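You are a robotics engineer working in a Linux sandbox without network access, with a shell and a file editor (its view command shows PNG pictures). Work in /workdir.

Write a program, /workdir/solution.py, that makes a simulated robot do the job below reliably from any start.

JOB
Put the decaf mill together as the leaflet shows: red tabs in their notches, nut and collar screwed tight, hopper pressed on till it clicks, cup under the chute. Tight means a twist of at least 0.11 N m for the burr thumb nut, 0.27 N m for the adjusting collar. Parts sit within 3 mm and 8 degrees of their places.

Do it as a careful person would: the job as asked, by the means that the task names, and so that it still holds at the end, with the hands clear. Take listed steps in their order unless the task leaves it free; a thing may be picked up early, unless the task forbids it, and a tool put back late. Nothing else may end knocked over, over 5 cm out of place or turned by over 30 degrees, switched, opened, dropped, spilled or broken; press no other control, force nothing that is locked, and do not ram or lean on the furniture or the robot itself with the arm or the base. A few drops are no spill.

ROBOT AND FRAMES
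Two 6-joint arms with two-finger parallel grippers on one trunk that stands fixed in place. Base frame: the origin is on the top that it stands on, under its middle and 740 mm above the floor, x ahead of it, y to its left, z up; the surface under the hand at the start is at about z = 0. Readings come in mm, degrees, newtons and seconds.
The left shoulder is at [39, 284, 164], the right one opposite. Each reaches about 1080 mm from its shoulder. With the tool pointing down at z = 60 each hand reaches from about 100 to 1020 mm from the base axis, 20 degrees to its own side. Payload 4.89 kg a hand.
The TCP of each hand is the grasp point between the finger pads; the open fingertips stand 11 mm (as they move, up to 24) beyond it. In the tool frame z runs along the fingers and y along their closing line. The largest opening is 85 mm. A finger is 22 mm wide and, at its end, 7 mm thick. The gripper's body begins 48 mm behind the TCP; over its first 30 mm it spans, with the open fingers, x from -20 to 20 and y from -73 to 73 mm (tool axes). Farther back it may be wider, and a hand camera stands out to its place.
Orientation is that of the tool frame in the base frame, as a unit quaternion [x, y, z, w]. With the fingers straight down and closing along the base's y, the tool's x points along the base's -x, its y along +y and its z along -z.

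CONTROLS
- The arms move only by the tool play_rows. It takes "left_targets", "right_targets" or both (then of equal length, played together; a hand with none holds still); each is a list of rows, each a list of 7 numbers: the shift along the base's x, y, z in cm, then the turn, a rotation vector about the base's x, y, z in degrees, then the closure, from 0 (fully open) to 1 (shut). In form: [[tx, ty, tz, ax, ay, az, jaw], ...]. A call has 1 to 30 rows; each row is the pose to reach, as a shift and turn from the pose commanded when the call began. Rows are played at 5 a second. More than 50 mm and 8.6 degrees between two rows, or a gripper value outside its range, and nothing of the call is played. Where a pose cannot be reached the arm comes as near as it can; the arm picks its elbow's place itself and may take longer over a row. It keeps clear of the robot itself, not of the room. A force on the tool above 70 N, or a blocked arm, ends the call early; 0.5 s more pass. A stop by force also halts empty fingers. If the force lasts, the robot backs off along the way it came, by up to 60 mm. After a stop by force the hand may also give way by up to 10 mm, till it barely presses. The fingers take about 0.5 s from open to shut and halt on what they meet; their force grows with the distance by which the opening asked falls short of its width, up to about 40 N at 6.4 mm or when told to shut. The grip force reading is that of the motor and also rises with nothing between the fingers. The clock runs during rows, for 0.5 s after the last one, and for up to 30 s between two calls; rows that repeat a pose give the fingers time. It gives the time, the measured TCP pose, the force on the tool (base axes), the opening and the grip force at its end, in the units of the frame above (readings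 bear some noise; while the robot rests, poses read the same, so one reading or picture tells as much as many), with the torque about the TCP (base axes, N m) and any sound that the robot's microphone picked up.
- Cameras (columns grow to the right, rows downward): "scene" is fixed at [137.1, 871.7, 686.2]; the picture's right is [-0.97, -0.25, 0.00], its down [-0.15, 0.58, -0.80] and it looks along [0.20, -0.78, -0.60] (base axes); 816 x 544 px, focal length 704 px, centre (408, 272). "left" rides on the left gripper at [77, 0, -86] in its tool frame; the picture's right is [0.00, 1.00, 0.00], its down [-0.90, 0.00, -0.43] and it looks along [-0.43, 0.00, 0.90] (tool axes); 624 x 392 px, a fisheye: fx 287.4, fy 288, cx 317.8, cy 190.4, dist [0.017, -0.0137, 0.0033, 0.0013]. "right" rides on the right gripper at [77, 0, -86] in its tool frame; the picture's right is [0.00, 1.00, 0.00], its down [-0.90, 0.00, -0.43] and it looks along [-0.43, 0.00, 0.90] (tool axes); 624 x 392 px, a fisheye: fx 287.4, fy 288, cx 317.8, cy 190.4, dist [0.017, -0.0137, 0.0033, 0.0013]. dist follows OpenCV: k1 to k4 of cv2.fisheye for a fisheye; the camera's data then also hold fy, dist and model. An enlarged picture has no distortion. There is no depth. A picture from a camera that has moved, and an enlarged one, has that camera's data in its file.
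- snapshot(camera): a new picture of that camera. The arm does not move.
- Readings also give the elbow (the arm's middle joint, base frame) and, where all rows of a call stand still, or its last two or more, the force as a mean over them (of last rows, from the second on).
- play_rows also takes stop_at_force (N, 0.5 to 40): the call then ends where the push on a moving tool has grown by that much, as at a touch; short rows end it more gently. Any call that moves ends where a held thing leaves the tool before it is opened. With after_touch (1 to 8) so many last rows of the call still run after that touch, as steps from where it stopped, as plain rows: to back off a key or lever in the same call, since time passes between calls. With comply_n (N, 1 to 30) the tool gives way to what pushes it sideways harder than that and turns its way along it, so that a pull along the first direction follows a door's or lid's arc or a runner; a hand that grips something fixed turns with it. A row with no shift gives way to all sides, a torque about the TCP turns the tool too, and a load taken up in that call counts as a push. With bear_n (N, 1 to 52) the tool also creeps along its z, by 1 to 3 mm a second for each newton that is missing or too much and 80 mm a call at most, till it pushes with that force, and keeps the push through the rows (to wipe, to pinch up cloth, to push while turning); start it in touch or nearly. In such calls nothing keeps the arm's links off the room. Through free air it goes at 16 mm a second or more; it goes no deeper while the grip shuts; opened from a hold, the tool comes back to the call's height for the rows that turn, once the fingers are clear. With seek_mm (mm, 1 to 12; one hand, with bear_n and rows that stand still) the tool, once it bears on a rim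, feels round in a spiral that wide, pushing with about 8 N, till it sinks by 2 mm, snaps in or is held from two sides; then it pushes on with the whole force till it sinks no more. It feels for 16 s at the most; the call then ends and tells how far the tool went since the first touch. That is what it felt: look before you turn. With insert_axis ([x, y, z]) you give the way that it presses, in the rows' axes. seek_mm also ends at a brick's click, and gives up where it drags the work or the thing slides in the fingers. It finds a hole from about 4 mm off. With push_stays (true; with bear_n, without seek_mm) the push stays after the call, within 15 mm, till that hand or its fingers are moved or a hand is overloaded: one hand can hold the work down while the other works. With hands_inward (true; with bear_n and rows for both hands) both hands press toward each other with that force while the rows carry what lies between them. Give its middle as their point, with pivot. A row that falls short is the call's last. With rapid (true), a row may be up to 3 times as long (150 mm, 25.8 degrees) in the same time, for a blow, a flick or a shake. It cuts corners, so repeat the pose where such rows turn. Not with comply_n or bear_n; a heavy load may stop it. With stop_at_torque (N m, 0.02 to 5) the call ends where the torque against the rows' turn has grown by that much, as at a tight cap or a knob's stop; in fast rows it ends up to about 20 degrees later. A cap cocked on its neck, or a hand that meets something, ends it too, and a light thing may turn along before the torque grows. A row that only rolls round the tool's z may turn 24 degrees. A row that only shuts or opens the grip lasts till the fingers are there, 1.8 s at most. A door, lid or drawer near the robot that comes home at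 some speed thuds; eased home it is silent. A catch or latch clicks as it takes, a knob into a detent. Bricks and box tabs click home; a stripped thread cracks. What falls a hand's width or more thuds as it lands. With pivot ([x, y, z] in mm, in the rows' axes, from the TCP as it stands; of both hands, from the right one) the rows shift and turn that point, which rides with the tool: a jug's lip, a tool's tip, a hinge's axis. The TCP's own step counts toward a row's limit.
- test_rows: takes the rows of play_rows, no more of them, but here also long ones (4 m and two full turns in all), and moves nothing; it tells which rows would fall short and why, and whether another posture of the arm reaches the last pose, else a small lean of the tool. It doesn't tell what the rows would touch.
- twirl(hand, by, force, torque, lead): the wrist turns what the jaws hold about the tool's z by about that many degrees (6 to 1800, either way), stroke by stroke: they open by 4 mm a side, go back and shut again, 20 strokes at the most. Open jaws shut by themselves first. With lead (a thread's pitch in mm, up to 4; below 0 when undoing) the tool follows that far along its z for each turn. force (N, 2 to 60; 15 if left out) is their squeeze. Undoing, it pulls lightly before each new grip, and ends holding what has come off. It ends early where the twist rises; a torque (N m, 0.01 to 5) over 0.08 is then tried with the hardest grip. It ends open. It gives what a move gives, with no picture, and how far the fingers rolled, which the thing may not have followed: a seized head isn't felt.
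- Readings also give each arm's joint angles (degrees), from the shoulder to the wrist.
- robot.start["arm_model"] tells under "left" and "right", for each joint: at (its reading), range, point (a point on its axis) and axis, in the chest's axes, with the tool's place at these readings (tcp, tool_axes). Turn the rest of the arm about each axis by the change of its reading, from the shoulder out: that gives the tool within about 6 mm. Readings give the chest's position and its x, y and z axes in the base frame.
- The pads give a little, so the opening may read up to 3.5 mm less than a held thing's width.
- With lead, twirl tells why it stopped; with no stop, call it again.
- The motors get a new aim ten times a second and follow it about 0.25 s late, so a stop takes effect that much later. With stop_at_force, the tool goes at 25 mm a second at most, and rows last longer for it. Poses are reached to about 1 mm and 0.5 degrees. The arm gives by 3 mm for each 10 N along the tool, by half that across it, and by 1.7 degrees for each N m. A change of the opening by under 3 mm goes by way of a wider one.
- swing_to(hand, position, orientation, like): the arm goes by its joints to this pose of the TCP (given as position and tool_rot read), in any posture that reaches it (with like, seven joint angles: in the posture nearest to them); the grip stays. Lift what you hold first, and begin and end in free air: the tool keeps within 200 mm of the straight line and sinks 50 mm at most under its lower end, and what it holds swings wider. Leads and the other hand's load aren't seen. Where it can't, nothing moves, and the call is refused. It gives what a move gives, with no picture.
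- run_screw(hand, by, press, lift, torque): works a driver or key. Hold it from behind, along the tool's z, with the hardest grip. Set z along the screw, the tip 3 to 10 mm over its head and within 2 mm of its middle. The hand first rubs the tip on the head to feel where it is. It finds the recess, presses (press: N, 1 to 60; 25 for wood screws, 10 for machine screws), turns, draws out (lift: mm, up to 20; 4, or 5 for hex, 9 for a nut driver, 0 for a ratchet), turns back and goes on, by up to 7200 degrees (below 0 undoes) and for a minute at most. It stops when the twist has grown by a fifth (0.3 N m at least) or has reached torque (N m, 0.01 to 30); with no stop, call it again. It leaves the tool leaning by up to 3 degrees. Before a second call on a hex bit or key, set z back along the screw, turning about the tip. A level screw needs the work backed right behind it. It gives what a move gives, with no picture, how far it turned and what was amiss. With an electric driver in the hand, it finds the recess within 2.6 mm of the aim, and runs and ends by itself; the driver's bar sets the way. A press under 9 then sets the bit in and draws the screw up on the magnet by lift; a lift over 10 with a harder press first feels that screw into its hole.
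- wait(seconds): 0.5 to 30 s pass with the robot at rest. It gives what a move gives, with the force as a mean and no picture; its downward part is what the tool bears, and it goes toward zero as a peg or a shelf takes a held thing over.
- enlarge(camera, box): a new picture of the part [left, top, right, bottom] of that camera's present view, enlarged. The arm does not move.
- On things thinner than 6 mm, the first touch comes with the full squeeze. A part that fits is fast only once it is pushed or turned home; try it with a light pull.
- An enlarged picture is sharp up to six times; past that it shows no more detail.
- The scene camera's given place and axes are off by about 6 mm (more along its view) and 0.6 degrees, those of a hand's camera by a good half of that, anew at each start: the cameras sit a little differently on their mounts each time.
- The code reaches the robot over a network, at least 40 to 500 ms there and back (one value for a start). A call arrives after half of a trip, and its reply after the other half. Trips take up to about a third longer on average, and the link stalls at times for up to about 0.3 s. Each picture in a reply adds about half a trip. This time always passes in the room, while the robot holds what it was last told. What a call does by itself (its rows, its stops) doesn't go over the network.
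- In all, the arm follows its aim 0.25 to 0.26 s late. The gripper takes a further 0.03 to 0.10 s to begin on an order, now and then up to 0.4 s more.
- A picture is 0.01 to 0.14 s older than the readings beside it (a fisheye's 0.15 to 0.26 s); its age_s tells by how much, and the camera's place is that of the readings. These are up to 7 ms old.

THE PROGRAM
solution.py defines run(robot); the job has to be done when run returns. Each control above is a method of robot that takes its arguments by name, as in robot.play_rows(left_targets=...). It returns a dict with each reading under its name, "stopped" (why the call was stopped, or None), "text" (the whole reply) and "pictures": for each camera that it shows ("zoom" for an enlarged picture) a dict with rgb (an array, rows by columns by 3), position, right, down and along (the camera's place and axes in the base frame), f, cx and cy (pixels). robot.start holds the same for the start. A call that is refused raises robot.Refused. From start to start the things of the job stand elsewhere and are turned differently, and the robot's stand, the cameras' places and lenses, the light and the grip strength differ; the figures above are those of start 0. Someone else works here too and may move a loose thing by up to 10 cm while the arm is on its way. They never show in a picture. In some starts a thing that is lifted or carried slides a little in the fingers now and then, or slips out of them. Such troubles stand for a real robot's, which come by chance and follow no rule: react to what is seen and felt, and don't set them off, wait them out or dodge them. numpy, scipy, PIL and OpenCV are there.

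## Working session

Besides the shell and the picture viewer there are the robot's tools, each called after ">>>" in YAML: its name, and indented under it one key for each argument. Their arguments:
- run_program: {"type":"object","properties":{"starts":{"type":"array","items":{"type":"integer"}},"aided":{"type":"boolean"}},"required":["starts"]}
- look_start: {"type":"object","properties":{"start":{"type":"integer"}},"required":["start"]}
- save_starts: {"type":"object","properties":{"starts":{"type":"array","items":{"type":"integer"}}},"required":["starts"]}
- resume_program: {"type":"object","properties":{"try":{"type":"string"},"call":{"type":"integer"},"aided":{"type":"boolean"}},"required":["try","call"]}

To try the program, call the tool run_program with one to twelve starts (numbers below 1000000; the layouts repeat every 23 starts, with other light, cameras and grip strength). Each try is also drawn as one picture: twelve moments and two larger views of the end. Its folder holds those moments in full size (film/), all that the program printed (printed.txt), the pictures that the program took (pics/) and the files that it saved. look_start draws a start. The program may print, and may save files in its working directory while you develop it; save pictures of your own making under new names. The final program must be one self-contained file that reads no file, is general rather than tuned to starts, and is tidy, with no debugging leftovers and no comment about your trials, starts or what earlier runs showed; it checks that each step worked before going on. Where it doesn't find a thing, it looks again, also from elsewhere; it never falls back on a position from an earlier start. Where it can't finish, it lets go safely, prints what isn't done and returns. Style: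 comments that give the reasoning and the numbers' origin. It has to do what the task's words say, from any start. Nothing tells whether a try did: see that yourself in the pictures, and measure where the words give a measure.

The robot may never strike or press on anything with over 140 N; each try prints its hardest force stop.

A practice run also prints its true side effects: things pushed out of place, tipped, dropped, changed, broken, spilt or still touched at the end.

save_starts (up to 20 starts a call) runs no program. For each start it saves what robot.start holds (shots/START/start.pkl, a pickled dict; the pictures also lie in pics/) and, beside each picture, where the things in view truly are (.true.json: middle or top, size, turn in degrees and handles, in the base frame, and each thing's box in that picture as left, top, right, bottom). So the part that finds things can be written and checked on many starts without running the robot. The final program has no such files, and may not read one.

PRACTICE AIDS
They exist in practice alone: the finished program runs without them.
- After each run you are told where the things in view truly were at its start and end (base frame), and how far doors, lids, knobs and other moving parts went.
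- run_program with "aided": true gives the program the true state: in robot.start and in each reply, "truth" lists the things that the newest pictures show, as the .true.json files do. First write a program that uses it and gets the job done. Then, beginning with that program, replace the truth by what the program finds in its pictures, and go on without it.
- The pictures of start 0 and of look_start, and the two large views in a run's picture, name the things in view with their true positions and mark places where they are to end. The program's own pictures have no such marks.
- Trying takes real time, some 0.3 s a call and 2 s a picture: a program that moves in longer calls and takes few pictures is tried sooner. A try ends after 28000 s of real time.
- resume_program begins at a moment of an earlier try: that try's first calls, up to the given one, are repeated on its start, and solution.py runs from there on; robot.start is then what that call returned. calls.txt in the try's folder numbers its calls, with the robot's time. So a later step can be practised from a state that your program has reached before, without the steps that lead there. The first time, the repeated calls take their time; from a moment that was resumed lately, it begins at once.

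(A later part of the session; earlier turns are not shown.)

```bash
cd /workdir; sed -n 262,309p src/5_rig.py; sed -n 1,245p src/6_scene.py
```

```text
        left = np.array([room_left(park)[0] for park in parks])
        cost = np.abs(parks - present) @ [1, 0.5, 0.5, 0, 0, 0] + 20 * np.maximum(enough - left, 0)
        cost += 300 * (parks[:, 0] < -80)  # there the shoulder swings out beyond what has been looked at
        for park in parks[np.argsort(cost)[:3]]:
            try:
                return self.follow(idle, self.find_path(idle, park), 42)
            except NoWay:
                continue
        raise NoWay(f"the {idle} arm cannot get out of the way")

    def lifted(self, hand, tool):
        """The pose straight above, at which all that the hand carries is at travelling height."""
        balls = self.carried(hand)
        return tool.shifted(Z * max(self.floor + self.ROOMY + 1 - np.min(tool(balls[:, :3])[:, 2] - balls[:, 3]), 0))

    def rise(self, hand):
        above = self.lifted(hand, self.tool(hand))
        if above.p[2] > self.tool(hand).p[2] + 4:
            self.glide(hand, above)

    def withdraw(self, hand):
        """Draw the arm in, high up on its own side."""
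        self.rise(hand)
        self.follow(hand, self.find_path(hand, np.array([0.0, -25, 100, 75, 90, 0])), 30)

    def travel(self, hand, goal, then=()):
        """Go to a tool pose by a clear path; `then` are poses that are to be free afterwards.

        Below travelling height the hand goes only straight up, or feels its way straight down."""
        above = self.lifted(hand, goal)
        joints = joints_for(hand, above)
        if joints is None:
            raise Trouble(f"a pose is out of the {hand} arm's reach")
        self.rise(hand)
        for crowded in (False, True):
            try:
                self.make_way(hand, [above, goal, *then])
                path = self.find_path(hand, joints)
                break
            except NoWay:
                if crowded:
                    raise
                self.withdraw(hand)  # with the arms close together, each may block the other
        self.follow(hand, path, 30 if self.held[hand] else 42)
        if above.p[2] > goal.p[2] + 1:
            self.glide(hand, goal, stop_at_force=6)



# ---------------------------------------------------------------------------------------------
# The scene: where things are, and the looking that finds it out.
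# ---------------------------------------------------------------------------------------------

STANDING = 40  # degrees; on the edge of a board a part that stands leans by up to 30
EVERY_WAY = directions(range(0, 181, 10), 11)


def upright(yaw):
    """The tool pointing down, rolled by `yaw` about the vertical."""
    return turn(yaw * Z) @ DOWN


def corners(pose, box):
    return pose(list(itertools.product(*zip(*box))))


def any_way(part):
    """About how a part can come to rest on the table, in steps that move its ends by 12 mm at most."""
    return directions((0, 25, 70, 92, 115, 155, 180), min(700 / part.shape.span, 28))


def sharpened(pictures, part, pose, levels, bonus):
    """Score and pose of the best match within 6 mm and 30 degrees of a coarse one, on one of these levels."""
    near = [axis for axis in EVERY_WAY if angle(axis, pose.axis) < 31]
    places = np.vstack([grid(pose(part.middle) * [1, 1, 0] + level * Z, 6, 2) for level in levels])
    return best_places(pictures, part.shape, map(part.shape.resting, near), places, 1.5, bonus=bonus)[0]


class Scene:
    CRUISE = 95  # height of all travel: the tallest loose part, askew on a board, reaches 88

    def __init__(self, rig):
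        self.rig = rig
        self.at = {}  # name: pose of the foot of each loose part
        self.fitted = []  # names of the parts that are in their places
        self.mill, self.leaflet, self.boards = None, None, []
        self.calibrated = set()
        self.table_tone = {}  # hand: the bare table as that camera sees it
        self.finds = []  # the places where searches ended
        self.first_look = []  # pictures of the table before anything was touched
        # Till the room has been seen, the hands go no lower and no farther ahead than they start.
        starts = np.array([rig.tool(hand).p for hand in HANDS])
        rig.floor = starts[:, 2].min() - 30
        rig.fence(starts[:, 0].max() + 70)

    # --- bookkeeping

    def note(self, name, pose):
        self.at[name] = pose
        self.rig.room[name] = [drum(pose, PARTS[name].shape.radius, PARTS[name].shape.height)]

    def forget(self, name):
        self.at.pop(name, None)
        self.rig.room.pop(name, None)

    def note_mill(self, pose):
        self.mill = Pose(pose.p * [1, 1, 0], turn(heading(pose.R[:, 0]) * Z))
        self.rig.room["mill"] = [Block(self.mill, *box) for box in (PLATE, BODY, CHUTE)]
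        self.rig.room["stack"] = [drum(self.mill, 28, 136), drum(self.mill, 4, 167)] + [
            drum(self.place_of(name), PARTS[name].shape.radius, PARTS[name].shape.height) for name in self.fitted]

    def place_of(self, name):
        return self.mill @ Pose((HOLDER * (name == "cup"), 0, PARTS[name].seat))

    def top(self):
        return max([167] + [PARTS[name].seat + PARTS[name].shape.height for name in self.fitted])

    def slabs(self):
        """The flat things that a part can stand on, the table first."""
        return ([Block(Pose(), (-2000, -2000, -500), (2000, 2000, 0))]
                + [Block(board, *BOARD_BOX) for board in self.boards] + [Block(self.mill, *PLATE)])

    def solids(self):
        """The slabs, the mill's body, and each section of what stands on that."""
        bounds = [(*np.min(section, axis=0), *np.max(section, axis=0)) for section in mill_shape(self.fitted).sections]
        return self.slabs() + [Block(self.mill, *BODY)] + [drum(self.mill, radius, top, foot, bore)
                                                           for bore, foot, radius, top in bounds]

    def on_ground(self, places):
        """The places, each at the height of what lies under it."""
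        level = places * [1, 1, 0]
        heights = [np.where(slab.distance(level + Z) < 0, 2 * slab.half[2], 0) for slab in self.slabs()[1:]]
        return level + np.max(heights, axis=0)[:, None] * Z

    # --- the whole table

    def overview(self, shift):
        """Eight pictures that cover the table from the robot's feet to the wall, most of it from
        two sides; the robot itself is blanked in them."""
        rig, pictures = self.rig, []
        ball = unit(corners(Pose(), ((-1, -1, -1), (1, 1, 1))).tolist() + [*np.eye(3), *-np.eye(3)])
        for hand, x, pitch in (("left", 440, -5), ("right", 440, -5), ("right", 300, 20), ("left", 300, 20)):
            rig.open_wide(hand)
            rig.travel(hand, Pose(np.add((x, 170, 380), shift) * MIRROR[hand], turn(pitch * Y) @ DOWN))
            for left in (98, 298):
                picture = rig.enlarge(hand, (left, 0, left + 240, 240))
                for block in MAST[:3] + FEET:
                    picture.blank(corners(block.local.inverse(), block.half * [[-0.8, -0.8, -1], [0.8, 0.8, 1]]))
                for box in finger_boxes(picture.gap):
                    picture.blank(corners(picture.tool, box))
                for arm in HANDS:
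                    centres, radii, link = arm_balls(arm, rig.joints(arm), hand_balls(85))
                    for centre, radius in itertools.compress(zip(centres[0], radii), (link < 3) | (arm != hand)):
                        picture.blank(centre + 0.9 * radius * ball)
                pictures.append(picture)
        return pictures

    def survey(self, shift, wanted, fallen):
        """Find all that there is; gives the poses that the wanted part may have, the likeliest first."""
        pictures = self.overview(shift)
        if not (self.find_leaflet(pictures) and self.find_mill(pictures, (330, 0, 0), (300, 420))):
            return []
        self.find_boards(pictures)
        for hand in HANDS:
            if hand not in self.calibrated:
                self.calibrate(hand)
        self.first_look = self.first_look or pictures
        return self.find_parts(pictures, wanted, fallen or any(shift), self.first_look if fallen else [])

    def chances(self, name, fallen, at_mill):
        """Poses that a part may have, the likeliest first, looking from ever new places.

        One that has `fallen` may lie any way up; one lost `at_mill` is first sought on the mill."""
        last_seen = [self.at[name]] if name in self.at else []
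        if at_mill and not last_seen:
            yield from self.find_on_mill(name)
        for shift in ((0, 0, 0), (-40, 90, 20), (-60, -80, 40)):
            found = self.survey(shift, name, fallen)
            if self.mill:
                yield from last_seen * (not any(shift)) + found[:5]
                yield from self.find_on_mill(name)

    def seek(self, name, fallen, at_mill):
        """Look over the table afresh and find a part, checking each chance from close by.

        Where two finds in a row have led to nothing, something else may look like it: that
        place is passed over for once."""
        doubted = len(self.finds) > 1 and norm(self.finds[-1] - self.finds[-2]) < 8
        passed, self.finds = (self.finds[-1:], []) if doubted else ([], self.finds)
        for pose in self.chances(name, fallen, at_mill):
            self.note(name, pose)
            with contextlib.suppress(Trouble):
                self.examine(HANDS[int(pose.p[1] < 0)], name)
                if all(norm(self.at[name].p - place) > 8 for place in passed):
                    self.finds.append(self.at[name].p)
                    return
            self.forget(name)
        missing = "leaflet" if self.leaflet is None else "mill" if self.mill is None else PARTS[name].title
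        raise Trouble(f"the {missing} is nowhere to be seen")

    def find_leaflet(self, pictures):
        places = grid((480, 100, 0), (220, 400), 8)
        score, pose = best_places(pictures, LEAFLET, spun(range(-12, 13, 3)), places, 5)[0]
        if score > 0.35:
            self.leaflet = pose
            self.rig.room["leaflet"] = [Block(pose @ FACE, *FACE_BOX)]
            self.rig.fence(pose.p[0] + 205)  # the easel is 195 deep, and the wall is behind it
        return self.leaflet is not None

    def find_mill(self, pictures, middle, reach):
        """The round seat gives the place, whichever way the mill is turned; its outline the turn."""
        whole = mill_shape(self.fitted, outline=True)
        spots = best_places(pictures, mill_shape(self.fitted), [Pose()], grid(middle, reach, 4), 2.5, count=2)
        score, pose = max((best_places(pictures, whole, spun(range(0, 360, 5)), grid(spot.p, 4, 4), 3)[0]
                           for _, spot in spots), key=lambda match: match[0])
        if score < 0.33:
            return False
        pose = fit(pictures, whole, pose, [5, 5, 0.1, 0.01, 0.01, 4], (4, 2, 1)).pose
        # Unless it has been moved, its place is better known from close by.
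        if self.mill is None or max(norm(pose(x * X) - self.mill(x * X)) for x in (0, HOLDER)) > 6:
            self.note_mill(pose)
        self.rig.floor = self.CRUISE
        return True

    def find_boards(self, pictures):
        matches = best_places(pictures, BOARD, spun(range(-12, 13, 3)), grid((330, 0, 0), (240, 440), 8), 5, 2, 180)
        self.boards = [fit(pictures, BOARD, pose, [8, 8, 0.1, 0.01, 0.01, 3], (8, 4, 2)).pose
                       for score, pose in matches if score > 0.45]

    def likeness(self, pictures, name, points):
        """How far (0 to 0.6) the pictures show the part's colour, for each of several sets of points."""
        part, total, seen = PARTS[name], 0, 0.3
        for picture in pictures:
            pixels = picture.project(points)[0]
            shown = sample(picture.open, pixels) * np.all((pixels > 0) & (pixels < picture.size), axis=-1)
            off = (tone(sample(picture.rgb, pixels)) - self.table_tone[picture.hand] - part.tone) / part.tone_spread
            total += np.mean(shown * np.exp(-0.5 * np.sum(off ** 2, axis=-1)), axis=-1)
            seen += shown.mean(axis=-1)
        return 0.6 * total / seen

    def find_parts(self, pictures, wanted, lying, before):
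        """Note where the loose parts stand; the wanted one may also be `lying`.

        Among so many attitudes some always fit a corner of the mill or of a board, so edges that
        are also in pictures from `before` its fall do not count."""
        for picture in pictures:
            picture.blank(corners(self.leaflet @ FACE, ((0, -210, 0), (305, 210, 0))))
            for box in (BODY, CHUTE, ((-30, -30, 125), (30, 30, self.top() - 20))):
                picture.blank(corners(self.mill, box))
        places = self.on_ground(grid((290, 0, 0), (360, 520), 4))
        places = places[np.min([block.distance(places + Z) for block in MAST + FEET + [Block(self.mill, *BODY)]], axis=0) > 0]
        bare = places[places[:, 2] == 0][::7]
        for hand in HANDS:
            self.table_tone[hand] = np.median(np.vstack([
                tone(picture.colours(bare[picture.shows(bare) & (sample(picture.open, picture.project(bare)[0]) > 0)]))
                for picture in pictures if picture.hand == hand]), axis=0)
        matches = [match for name in PARTS if name not in self.fitted for match in self.matches(pictures, name, [Z], places)]
        if lying:  # a small part can then look like a piece of a larger one: leave those out
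            self.allot([match for match in matches if match[0] != wanted])
            for name, pose in self.at.items():
                apart = np.linalg.norm((places - pose(PARTS[name].middle))[:, :2], axis=1)
                places = places[apart > PARTS[name].shape.radius + 0.7 * PARTS[wanted].shape.radius]
            matches += self.matches(pictures, wanted, any_way(PARTS[wanted]), places, before)
        for picture in self.first_look:
            picture.shed()
        return [pose for name, pose in self.allot(matches) if name == wanted]

    def matches(self, pictures, name, axes, places, before=()):
        """A part's name, score and pose for its four best matches with its axis about one of these ways."""
        part = PARTS[name]

        def bonus(R, spots):  # its colour says little where the ground round it has that colour too
            around = (spots[:, None] + R @ part.middle) * [1, 1, 0] + circle(part.shape.span + 5, 0, 10)
            return (self.likeness(pictures, name, spots[:, None] + part.skin @ R.T) - self.likeness(pictures, name, around) / 2
                    - np.maximum(scan(before, part.shape, R, spots, 2), 0))

        for _, pose in best_places(pictures, part.shape, map(part.shape.resting, axes), places, 2.5, 4, 30, bonus):
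            level, board = self.on_ground(pose(part.middle)[None])[0, 2], BOARD_BOX[1][2]
            yield name, *sharpened(pictures, part, pose, (max(level - board, 0), max(level, board)), bonus)

    def allot(self, matches):
        """Note each part at its best match. The surest go first, and no two parts can be in one
        place; gives the names and poses of all matches that remain possible."""
        possible = []
        for name in PARTS:
            self.forget(name)
        for name, score, pose in sorted(matches, key=lambda match: -match[1]):
            rivals = list(self.at.items()) + [match for match in possible if match[0] == name]
            taken = any(norm((pose(PARTS[name].middle) - place(PARTS[rival].middle))[:2])
                        < 0.7 * (PARTS[name].shape.radius + PARTS[rival].shape.radius) for rival, place in rivals)
            if score > 0.42 and not taken:
                possible.append((name, pose))
                if name not in self.at:
```

```bash
cd /workdir; sed -n 1,260p src/7_job.py
```

```text
# ---------------------------------------------------------------------------------------------
# The job. Each part is looked at, taken, brought over the mill, set in, driven home, let go of
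# and looked at again. Whatever goes wrong on the way raises Trouble, and the step starts afresh.
# ---------------------------------------------------------------------------------------------

# Height of the foot where the thread takes, its pitch, and the twist to end with: a third or
# more above what the task calls tight (0.11 and 0.27 N m). Both threads are right-handed.
THREADS = {"nut": (164, 1.25, 0.17), "collar": (133, 2.0, 0.36)}
TRIES = 14  # for each part; one that lies upside down takes three
LEAN_OVER, LEAN_UNDER = 58, 36  # how far the hand can lean at the table, its camera over or under it


class Grasp:
    """A hand that closes on a part to `width`; `local` is the tool's pose in the part's frame.

    Gripped askew, a part may turn between the pads till it is only `least` wide."""

    def __init__(self, hand, local, width, merit, least=np.inf):
        self.hand, self.local, self.width, self.merit = hand, local, width, merit
        self.opening, self.least = min(width + 12, 85), min(width, least)

    def cramped(self, shape):
        """Whether the part would meet the links or the palm before the pads meet it."""
        points, boxes = self.local.inverse()(shape.hull)[:, None], finger_boxes(self.width)
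        return np.all((points > boxes[:, 0] + 3) & (points < boxes[:, 1] - 3), axis=-1).any()

    def on(self, part, ground):
        """The tool's pose, and by how much it had to be drawn back to clear the blocks of the ground."""
        tool = part @ self.local
        tips = np.vstack([tool([(x, side * (gap / 2 + y), tip_reach(gap)) for x in (-11, 0, 11) for y in (-1, 9)
                                for side in (-1, 1)]) for gap in (self.width, self.opening)])
        backs = np.arange(0, 30, 0.5)
        clear = np.min([block.distance(tips - backs[:, None, None] * tool.axis).min(axis=1) for block in ground], axis=0)
        back = min(backs[clear >= 1.4], default=backs[-1])
        return tool.shifted(-back * tool.axis), back


class Job:
    def __init__(self, robot):
        self.rig = Rig(robot)
        self.scene = Scene(self.rig)
        self.failed = []  # hand and tool pose of grasps that led to trouble
        self.hand, self.grasp = None, None  # the hand at work, and its latest grasp
        self.unsure = False  # after any trouble, things may no longer be where they were seen
        self.handled = False  # whether the part in question has been touched yet
        self.lost_at_mill = False  # and whether it was over the mill when that went wrong

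    def run(self):
        for name, part in PARTS.items():
            if not self.persist(name):
                break  # the parts after it would cover its place
            print(f"{part.title}: in place")
            for _ in range(3):
                if "hopper" in self.scene.fitted and not self.rig.latched:
                    with contextlib.suppress(Trouble):
                        self.click_again()
        for hand in HANDS:
            with contextlib.suppress(Trouble):
                self.rig.withdraw(hand)
        missing = [part.title for name, part in PARTS.items() if name not in self.scene.fitted]
        if "hopper" in self.scene.fitted and not self.rig.latched:
            missing.append("the hopper's click")
        print("Not done: " + ", ".join(missing) if missing else "The mill is put together.")

    def persist(self, name):
        """Work at a part till it is in place; gives whether it is."""
        self.failed, self.handled, self.lost_at_mill = [], False, False
        for _ in range(TRIES):
            try:
                if self.mount(name):
                    return True
            except Trouble as trouble:
                print(f"{PARTS[name].title}: {trouble}")
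                self.unsure = True
                self.recover()
        return False

    def mount(self, name):
        """Gives True when the part is in place, False if it has only been turned over so far."""
        scene = self.scene
        if self.unsure or name not in scene.at:
            scene.seek(name, self.handled, self.lost_at_mill)
            self.unsure = False
        lay = self.take(name)
        if angle(lay.axis, Z) > STANDING:
            self.lift()
            self.set_down()
            return False
        if name == "cup":
            self.lift()
            self.serve()
        else:
            if not (self.begun(name, lay) and self.goes_in(name)):
                self.lift()
                self.set_in(name)
            self.drive_home(name)
        self.let_go()
        # The clear hopper hardly shows on the mill, but its click says that it is in its place.
        if not (name == "hopper" or scene.inspect(self.hand, name) or scene.inspect(other(self.hand), name)):
            raise Trouble("it is not seen to sit in its place")
        scene.fitted.append(name)
        scene.note_mill(scene.mill)
        return True

    def begun(self, name, pose):
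        """Whether a part is on its way into its place, so that it must not be pulled at."""
        off = pose.p - self.scene.place_of(name).p
        return norm(off[:2]) < 3 and angle(pose.axis, Z) < 6 and pose.p[2] < PARTS[name].entry - 1.5

    def recover(self):
        """Empty the hand, without dropping what it holds, and bring it up into free air."""
        rig, hand = self.rig, self.hand
        if hand is None:
            return
        self.lost_at_mill = self.handled and norm((rig.tool(hand).p - self.scene.mill.p)[:2]) < 130
        for attempt in range(4):
            with contextlib.suppress(Trouble):
                rig.call("wait", seconds=1.0)  # for what has fallen to come to rest
                if rig.held[hand] and rig.gap(hand) > self.grasp.least - 5 and attempt < 3:
                    name, pose = rig.held[hand][0], rig.tool(hand) @ rig.held[hand][1]
                    if attempt == 2:  # no free spot can be reached: down, till it rests on something
                        rig.line(hand, rig.tool(hand).shifted(-Z * pose.p[2]), 4, stop_at_force=3)
                    elif not self.begun(name, pose):
                        self.lift()
                        return self.set_down()
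                return self.let_go()

    # --- taking a part

    def ways_to_grip(self, name, hand):
        """Grasps for a part that stands."""
        part, grasps = PARTS[name], []
        # Next to the mill the hand must lean away from it, and with the cup away from the chute.
        # Next to a board's edge it helps to grip with one side of the pads.
        styles = [(0, 0), (0, 5), (0, -5), (14, 6), (-14, -6), (28, 6), (-28, -6), (42, 6), (-42, -6)]
        for lean, aside in [(lean, 0) for lean in (18, 30, 45, 60, -30, -45, -60)] if name == "cup" else styles:
            R = DOWN @ turn(-lean * Y)
            crossing = (part.tips + (11 - abs(aside)) * abs(np.sin(np.radians(lean))) * (name != "cup")) * Z
            grip = Pose(crossing - R @ (aside, 0, tip_reach(part.width)), R)
            merit = -abs(lean) / 5 - abs(aside) / 2
            if name == "cup":
                grip = grip.shifted(10 * (Z + grip.axis))
                merit += self.cup_route(hand, grip)[0]
            # The ring is best held with a tab toward the camera, which can then check its turn.
            grasps += [Grasp(hand, turned @ grip, part.width, merit + 5 * abs(turned.R[1, 0]) * (name == "ring"))
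                       for turned in spun(range(0, 360, 15))]
        return grasps

    def ways_to_pick_up(self, name, hand):
        """Grasps for a part that has fallen over.

        It is turned back about the closing line, so the tool leans away from where the top is to
        go. Where there is no room for that, any other grasp can at least take it to a free spot."""
        part, pose, grasps = PARTS[name], self.scene.at[name], []
        needed, hull = self.turning_over(name, pose.axis), pose(part.shape.hull)
        for skew, lean, side in itertools.product(range(0, 360, 15), (0, 15, 27, 36, 46, 56), (0, 180)):
            R = turn((heading(pose.axis) + skew) * Z) @ turn(lean * Y) @ upright(side)
            across = (hull - pose(part.waist)) @ R[:, 1]
            width = np.ptp(across)
            local = (0, (across.min() + across.max()) / 2, min(part.shape.radius / 3, 8) - tip_reach(width))
            tool = pose.inverse() @ Pose(pose(part.waist) + R @ local, R)
            if skew == 0 or pose.axis[2] < -0.97 and abs(R[:, 1] @ pose.axis) < 0.06:
                turned = min(lean + (LEAN_OVER if side else LEAN_UNDER), needed)
                grasps.append(Grasp(hand, tool, 2 * part.shape.radius, (turned - needed) / 2 - abs(lean - needed / 2) / 10))
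            elif width < 81:
                merit = -needed / 2 - lean / 10 - 10 * abs(np.sin(np.radians(2 * skew)))
                grasps.append(Grasp(hand, tool, width, merit, least=min(part.shape.height, 2 * part.shape.radius)))
        return [grasp for grasp in grasps if not grasp.cramped(part.shape)]

    @staticmethod
    def turning_over(name, axis):
        """How far a fallen part is turned in one go: it falls the last 15 degrees by itself. One
        that is upside down is laid on its side first, unless it is too flat to lie there."""
        shape = PARTS[name].shape
        return min(angle(axis, Z) - 15, 80 if shape.height > 1.15 * shape.radius else 112)

    def approach(self, name, tool):
        """Poses on the way to a grasp: over it, where the last picture is taken, and at it."""
        clear = tip_reach(0) + 4 - np.min((self.scene.at[name](PARTS[name].shape.hull) - tool.p) @ tool.axis)
        poses = [tool.shifted(-back * tool.axis) for back in (clear + 16, clear, clear / 2, 0)]
        return [poses[0].shifted(Z * rise) for rise in (70, 35)] + poses

    def ground(self, name):
        """What the fingertips must stay off. In its place, a part leaves them less room than the
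        blocks would ask for, but enough."""
        pose = self.scene.at[name]
        return self.scene.slabs() if pose.p[2] < 100 or self.begun(name, pose) else self.scene.solids()

    def choose_grasp(self, name, preferred=None):
        """The grasp that best combines its own merit with room, depth and a wrist in mid range."""
        rig, part, pose, ground = self.rig, PARTS[name], self.scene.at[name], self.ground(name)
        ways = self.ways_to_pick_up if angle(pose.axis, Z) > STANDING else self.ways_to_grip
        grasps = [grasp for hand in HANDS for grasp in ways(name, hand)]
        for grasp in grasps:
            grasp.merit += 2 * np.tanh(pose.p[1] * MIRROR[grasp.hand][1] / 100) + 5 * (grasp.hand == preferred) - sum(
                8 * np.exp(-norm(turn_of(pose.R @ grasp.local.R @ R.T)) / 40) for hand, R in self.failed if hand == grasp.hand)
        best, chosen = -np.inf, None
        for grasp in sorted(grasps, key=lambda grasp: -grasp.merit):
            if grasp.merit <= best:
                break
            tool, back = grasp.on(pose, ground)
            merit = grasp.merit - 25 * back / (part.shape.height - part.tips)
            if merit > best and back < 0.6 * (part.shape.height - part.tips):
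                room = rig.rate(grasp.hand, self.approach(name, tool) + [tool.shifted(45 * Z), tool.shifted(90 * Z)],
                                carried=hand_balls(grasp.opening), partner=False, floor=-15,
                                ignore=(name, "stack") if pose.p[2] > 100 else (name,)).min()
                merit += min(room - 10, 0) - abs(joints_for(grasp.hand, tool)[5]) / 60 if room > 1 else -np.inf
                best, chosen = (merit, grasp) if merit > best else (best, chosen)
        if chosen is None:
            raise Trouble("no hand can get at it")
        return chosen

    def take(self, name):
        """Close a hand on the part, where it lies; gives its pose."""
        rig, scene, pictures, hand = self.rig, self.scene, {}, None
        for attempt in range(9):
            grasp = self.choose_grasp(name, hand)
            self.hand = hand = grasp.hand
            if hand not in pictures:  # a hand goes only by what its own camera has seen
                pictures[hand] = scene.examine(hand, name)
                continue
            self.grasp, way = grasp, self.approach(name, grasp.on(scene.at[name], self.ground(name))[0])
            self.failed.append((hand, way[0].R))
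            rig.travel(hand, way[0], way)
            rig.grip(hand, grasp.opening)
            # The hand may come down 2 mm off, so it wants that much room from the guard, if it is to be had.
            if rig.allows(hand, way + [way[-1].shifted(off) for off in circle(2 * (attempt < 5), 0, 4)]):
                break
        else:
            raise Trouble("the arm cannot get down to it")
        rig.glide(hand, way[2], stop_at_force=6)
        scene.confirm(hand, name, pictures[hand])
        pose = scene.at[name]
        tool = grasp.on(pose, self.ground(name))[0]
        over = self.approach(name, tool)[3]
        rig.glide(hand, over, 8)
        rig.settle(hand, over)
        self.handled = True
        if rig.line(hand, tool, 4, stop_at_force=5):
            if norm(rig.tool(hand).p - tool.p) > 3.5:
                raise Trouble("the fingers met something on the way down")
            tool = rig.tool(hand).shifted(-1.2 * tool.axis)  # they touch the ground
        rig.settle(hand, tool)
        rig.grip(hand, 0)
        if not grasp.least - 3.5 < rig.gap(hand) < grasp.width + 3.5:
            raise Trouble(f"the fingers closed to {rig.gap(hand):.0f} mm, not {grasp.width:.0f}")
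        held = rig.tool(hand).inverse() @ pose
        if abs(held.axis[1]) < 0.3:  # the pads centre the part between them and set it square
            held = held.turned(swing(held.axis, held.axis * [1, 0, 1]), held(PARTS[name].middle))
            held = Pose(held.p * [1, 0, 1], held.R)
        rig.held[hand] = name, held
        scene.forget(name)
        return pose

    def lift(self):
        """Raise the held part straight up, clear of the table's things, or of the mill if it is over that."""
        rig, hand = self.rig, self.hand
        tool = rig.tool(hand)
```

```bash
cd /workdir; sed -n 260,504p src/7_job.py
```

```text
        tool = rig.tool(hand)
        foot = (tool @ rig.held[hand][1]).p
        local = self.scene.mill.inverse()(foot)
        if foot[2] > 100 and norm(local[:2]) < 80:
            rig.glide(hand, tool.shifted(Z * max(self.scene.top() + 22 - foot[2], 1)), 8, stop_at_force=12)
        elif foot[2] < 70 and norm(local[:2] - (HOLDER, 0)) < 24:  # from under the chute
            rig.glide(hand, tool.shifted(Z * (PARTS["cup"].seat + RIDGE + 3 - foot[2])), 4)
            rig.glide(hand, rig.tool(hand).shifted(self.scene.mill.R[:, 0] * (HOLDER + 30 - local[0])), 8)
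        else:
            rig.glide(hand, tool.shifted(12 * Z), 6)
        rig.rise(hand)

    def look_in_hand(self):
        """See how the part sits in the fingers: as it was gripped, unless another pose, slid or
        swung between the pads, fits clearly better."""
        rig, hand = self.rig, self.hand
        name, held = rig.held[hand]
        part = PARTS[name]
        picture = rig.photo(hand, (rig.tool(hand) @ held)(part.middle), part.shape.span + 10)
        tool = picture.tool
        found = fit([picture], part.shape, tool @ held, [2, 2, 2, 1.5, 1.5, 0.01], (1.5, 1, 0.6))
        pads = Z * (tip_reach(rig.gap(hand)) - 6)
        stances = [tool @ held.turned(turn(swung * Y), pads) for swung in range(-30, 31, 3)]
        slides = np.array([(x, 0, z) for x in np.arange(-8, 8.1, 0.8) for z in np.arange(-6, 12.1, 1.5)]) @ tool.R.T
        for _, pose in best_places([picture], part.shape, stances, slides, 0.7, 3, 2):
            slid = fit([picture], part.shape, pose, [2, 2, 2, 2, 2, 0.01], (1.5, 1, 0.6))
            found = slid if slid.support > found.support + 0.08 else found
        if found.support < 0.8 * part.shape.clear:
            raise Trouble("it is not seen in the fingers")
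        seen = tool.inverse() @ (name == "ring" and with_tabs_seen([picture], found.pose) or found.pose)
        # One picture places it to a millimetre, and so did its grasp: where they agree, take the mean.
        agree = norm(seen.p - held.p) < 2.5 and norm(turn_of(seen.R @ held.R.T)) < 2
        rig.held[hand] = name, held.toward(seen, 0.5) if agree else seen

    @staticmethod
    def way_out(tool):
        return [tool.shifted(rise * Z - 25 * tool.axis) for rise in (0, 35, 70)]

    def let_go(self):
        """Open a little and draw the fingers back into free air."""
        rig, hand = self.rig, self.hand
        held, rig.held[hand] = rig.held[hand], None
        rig.grip(hand, min(max(rig.gap(hand), self.grasp.width if self.grasp else 0) + 8, 85))
        tool = rig.tool(hand)
        if tool.p[2] < rig.floor:
            rig.glide(hand, self.way_out(tool)[0], 8)
        elif self.scene.mill and norm((tool.p - self.scene.mill.p)[:2]) < 80:
            top = max(self.scene.top(), (tool @ held[1]).p[2] + PARTS[held[0]].shape.height if held else 0)
            rig.glide(hand, tool.shifted(Z * max(top + 45 - tool.p[2], 1)), 8)
        rig.rise(hand)

    def free_spot(self, tool, size):
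        """A roomy, level spot nearby for a part of this size. `tool` is the tool's pose when the
        part rests on the origin; gives its pose at the spot."""
        rig, scene, hand = self.rig, self.scene, self.hand
        spots, rim = scene.on_ground(grid((330, 0, 0), (210, 350), 35)), circle(size + 18, 0, 12)
        spots = spots[[np.ptp(scene.on_ground(spot + rim)[:, 2]) == 0 and spot[2] < 10 for spot in spots]]
        space = np.min([block.distance(spots + 5 * Z) for block in MAST + FEET + sum(rig.room.values(), [])], axis=0)
        merit = np.minimum(space, 130) - np.linalg.norm(spots - rig.tool(hand).p, axis=1) / 10
        ranked = [spots[k] for k in np.argsort(-merit) if space[k] > size + 15]
        for enough in (14, 4):
            for spot in ranked:
                options = [Pose(spot) @ turned @ tool for turned in spun(range(0, 360, 30))]
                room = np.min([rig.rate(hand, [option.shifted(rise * Z) for option in options], partner=False, floor=-20,
                                        carried=hand_balls(rig.gap(hand) + 8)) for rise in (0, 50, 110)], axis=0)
                if room.max() > enough:
                    options = list(itertools.compress(options, room > enough))
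                    return options[np.argmin(rig.effort(hand, options))]
        raise Trouble("there is no free spot to put it down")

    def set_down(self):
        """Put the held part on a free spot of the table, turned toward upright as far as the
        hand can lean."""
        rig, scene, hand = self.rig, self.scene, self.hand
        name, held = rig.held[hand]
        part, tool = PARTS[name], rig.tool(hand)
        level = swing(tool.R[:, 1], tool.R[:, 1] * [1, 1, 0]) @ tool.R
        axis = level @ held.axis
        most = self.turning_over(name, axis) if angle(axis, Z) > STANDING else angle(axis, Z)
        ways = [turn(sign * share * level[:, 1]) @ level for share in np.linspace(0, most, 12) for sign in (-1, 1)]
        R = min((R for R in ways if angle(R[:, 2], -Z) < 1 + (LEAN_OVER if R[2, 0] > 0 else LEAN_UNDER) or R is ways[0]),
                key=lambda R: angle(R @ held.axis, Z) + angle(R[:, 2], -Z) / 20)
        goal = self.free_spot(Pose(part.shape.resting(R @ held.axis).p - R @ held.p, R), part.shape.span)
        rig.travel(hand, goal.shifted(16 * Z), [goal])
        rig.line(hand, goal.shifted(-8 * Z), 2, stop_at_force=3)
        pose = rig.tool(hand) @ held
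        self.let_go()
        settled = Z if angle(pose.axis, Z) < 75 else unit(pose.axis * [1, 1, 0])
        scene.note(name, part.shape.resting(settled).shifted(scene.on_ground(pose(part.middle)[None])[0]))

    # --- at the mill

    def foot(self):
        """Where the held part's foot is, in the mill's frame."""
        return (self.scene.mill.inverse() @ self.rig.tool(self.hand) @ self.rig.held[self.hand][1]).p

    def tool_for(self, foot, spin):
        """The tool pose that holds the part upright, with its foot at this place of the mill's frame."""
        return self.scene.mill @ Pose(foot, turn(spin * Z)) @ self.rig.held[self.hand][1].inverse()

    def set_in(self, name):
        """Lower the part into its place till it rests there, or on the start of its thread."""
        rig, scene, hand, part = self.rig, self.scene, self.hand, PARTS[name]
        height = scene.top() + 24
        for _ in range(3):
            # From 55 mm aside the camera looks past the part, nearly straight down on the seat.
            spins = np.array([0, 180]) if name == "ring" else np.arange(0, 360, 15)
            overs = [self.tool_for(height * Z, spin) for spin in spins]
            views = [over.shifted(15 * Z - 55 * unit(over.R[:, 0] * [1, 1, 0])) for over in overs]
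            room = np.min([rig.rate(hand, tools, partner=False, ignore=("stack",)) for tools in
                           (overs, views, [self.tool_for(part.entry * Z, spin) for spin in spins])], axis=0)
            if room.max() < 3:
                raise Trouble("it cannot be brought over the mill as it is held")
            # With the wrist near the middle of its range, it can turn both ways.
            best = np.argmax([min(clear, 16) - abs(joints_for(hand, over)[5]) / 30 if clear >= 3 else -99
                              for clear, over in zip(room, overs)])
            spin = spins[best]
            rig.travel(hand, views[best], [turned for way in (-90, 0, 90) for turned in [self.tool_for(part.seat * Z, spin + way)]])
            scene.look_at_mill(hand)
            rig.glide(hand, self.tool_for(height * Z, spin), 15)
            self.look_in_hand()
            if self.lower(name, spin):
                return
            self.lift()
        raise Trouble("it does not go into its place")

    def press(self, force, rows=8, **options):
        """Bear straight down; gives how far the part sank."""
        before = self.foot()[2]
        self.rig.bear(self.hand, force, [self.rig.tool(self.hand)] * rows, **options)
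        return before - self.foot()[2]

    def holds(self):
        """Whether the part withstands a light pull: 5 mm up would take some 15 N."""
        return bool(self.rig.line(self.hand, self.rig.tool(self.hand).shifted(5 * Z), 1, stop_at_force=4))

    def goes_in(self, name):
        """Bear down lightly till the part sinks no more; is it then where it should be?"""
        part = PARTS[name]
        goal = THREADS[name][0] if name in THREADS else part.seat + 3 * (name == "hopper")
        while self.press(7, int(np.clip(8 + self.foot()[2] - goal, 8, 30))) > 1 and self.foot()[2] > goal + 1:
            pass
        # A part that has missed its fit stands 4 mm too high at least; a threaded one only 2 to 3.
        return part.seat - 3.5 < self.foot()[2] < goal + 2.3 and (name not in THREADS or self.holds())

    def lower(self, name, spin):
        rig, hand, part = self.rig, self.hand, PARTS[name]
        if self.foot()[2] > 172 and part.entry < 160:  # a wide part first passes over the shaft
            rig.glide(hand, self.tool_for(171 * Z, spin), 8, stop_at_force=8)
        rig.line(hand, self.tool_for((part.entry + 4) * Z, spin), 5, stop_at_force=8)
        if self.foot()[2] > part.entry + 7:
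            return False
        rig.settle(hand, self.tool_for((part.entry + 4) * Z, spin))
        if name == "lid":  # at 3 mm a second, as a knock on its rim unlatches the hopper
            rig.line(hand, self.tool_for((part.seat - 1) * Z, spin), 0.6, stop_at_force=2)
        if self.goes_in(name):
            return True
        self.press(9, seek_mm=3)
        for way in (5, -10, 15, -20) if name == "ring" else ():  # its tabs may rest beside their notches
            if self.foot()[2] > part.seat + 2.3:
                tool, foot = rig.tool(hand), self.scene.mill(self.foot())
                rig.bear(hand, 5, [tool.turned(turn(degrees * Z), foot) for degrees in np.linspace(0, way, abs(way))])
        return self.goes_in(name)

    def drive_home(self, name):
        if name in THREADS:
            self.screw(name)
        for force in (12, 18, 24) if name in ("hopper", "lid") else ():
            if not self.rig.latched:
                self.press(force)
        if name == "hopper" and not self.rig.latched:
            raise Trouble("it does not click home")

    def click_again(self):
        """A push from aside can unlatch the hopper. Press it home with the fingertips: on its rim
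        or, shut, on the knob of its lid."""
        rig, scene = self.rig, self.scene
        opening = 0 if "lid" in scene.fitted else 68
        place = scene.mill.p + Z * (scene.top() + tip_reach(opening) + 12)
        hand, tool = max(((hand, Pose(place, upright(yaw))) for hand in HANDS for yaw in range(0, 360, 30)), key=lambda pair:
                         min(rig.rate(pair[0], [pair[1]], partner=False, ignore=("stack",))[0], 25) + (pair[0] == self.hand))
        rig.travel(hand, tool.shifted(30 * Z), [tool])
        rig.grip(hand, opening)
        rig.glide(hand, tool, 8, stop_at_force=5)
        rig.settle(hand, tool)
        rig.bear(hand, 13, [rig.tool(hand)] * 14)
        rig.glide(hand, tool.shifted(30 * Z), 8)

    def screw(self, name):
        rig, hand, part = self.rig, self.hand, PARTS[name]
        start, pitch, torque = THREADS[name]
        tool = rig.tool(hand)
        # The wrist turns about its own axis, which must be the thread's; else grip the part anew.
        true = Pose([*self.scene.mill.p[:2], self.foot()[2] + part.tips + tip_reach(part.width)],
                    swing(tool.axis, -Z) @ tool.R)
        if norm(true.p - tool.p) > 1.8 or angle(tool.axis, -Z) > 2:
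            rig.grip(hand, part.width + 10)
            rig.glide(hand, true, 3)
            rig.settle(hand, true)
        for _ in range(int((start - part.seat) / pitch / 2) + 3):
            stopped = rig.call("twirl", hand=hand, by=720, force=25, torque=torque, lead=pitch)
            rig.jaw[hand] = 1 - rig.gap(hand) / 85
            if "rose to the torque" in (stopped or ""):
                return
        raise Trouble("it does not come tight")

    # --- the cup

    def cup_route(self, hand, grip):
        """The best way to bring the cup under the chute, with the tool at `grip` in the cup's frame:
        its merit, the cup's spin, and the places in the mill's frame that its foot passes.

        It comes down beside the chute and goes in 3 mm over the holder's ridge, which is 5 mm under
        the chute's lip."""
        home, routes, tools = np.array([HOLDER, 0, PARTS["cup"].seat]), [], []
        over = home + (RIDGE + 3) * Z
        for aside, entry in itertools.product(range(-60, 61, 15), ((112, 0), (104, 30), (104, -30), (82, 46), (82, -46))):
            spin, way = aside - heading(-grip.axis), np.array([(*entry, 120), (*entry, 70), (*entry, over[2]), over, home])
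            routes.append((-(abs(aside) + abs(entry[1])) / 40, spin, way))
            tools += [self.scene.mill @ Pose(foot, turn(spin * Z)) @ grip for foot in way]
            tools += self.way_out(tools[-1])
        room = self.rig.rate(hand, tools, carried=hand_balls(PARTS["cup"].width + 8), partner=False, floor=0,
                             ignore=("cup",)).reshape(len(routes), -1).min(axis=1)
        return max(((merit + min(clear, 8) if clear > 1 else -np.inf, spin, way)
                    for (merit, spin, way), clear in zip(routes, room)), key=lambda route: route[0])

    def serve(self):
        rig, scene, hand = self.rig, self.scene, self.hand
        scene.look_at_holder(hand)
        self.look_in_hand()
        merit, spin, way = self.cup_route(hand, rig.held[hand][1].inverse())
        if merit == -np.inf:
            raise Trouble("it cannot be brought under the chute as it is held")
        rig.travel(hand, self.tool_for(way[0], spin), [self.tool_for(foot, spin) for foot in way])
        self.look_in_hand()
        for foot in way[1:4]:
            rig.glide(hand, self.tool_for(foot, spin), 5, stop_at_force=6)
        rig.settle(hand, self.tool_for(way[3], spin))
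        rig.line(hand, self.tool_for(way[4] - 4 * Z, spin), 1.5, stop_at_force=3)
        if self.foot()[2] > way[4][2] + 0.7 * RIDGE:  # it stands on the ridge
            self.press(8, seek_mm=4)


def run(robot):
    Job(robot).run()
```

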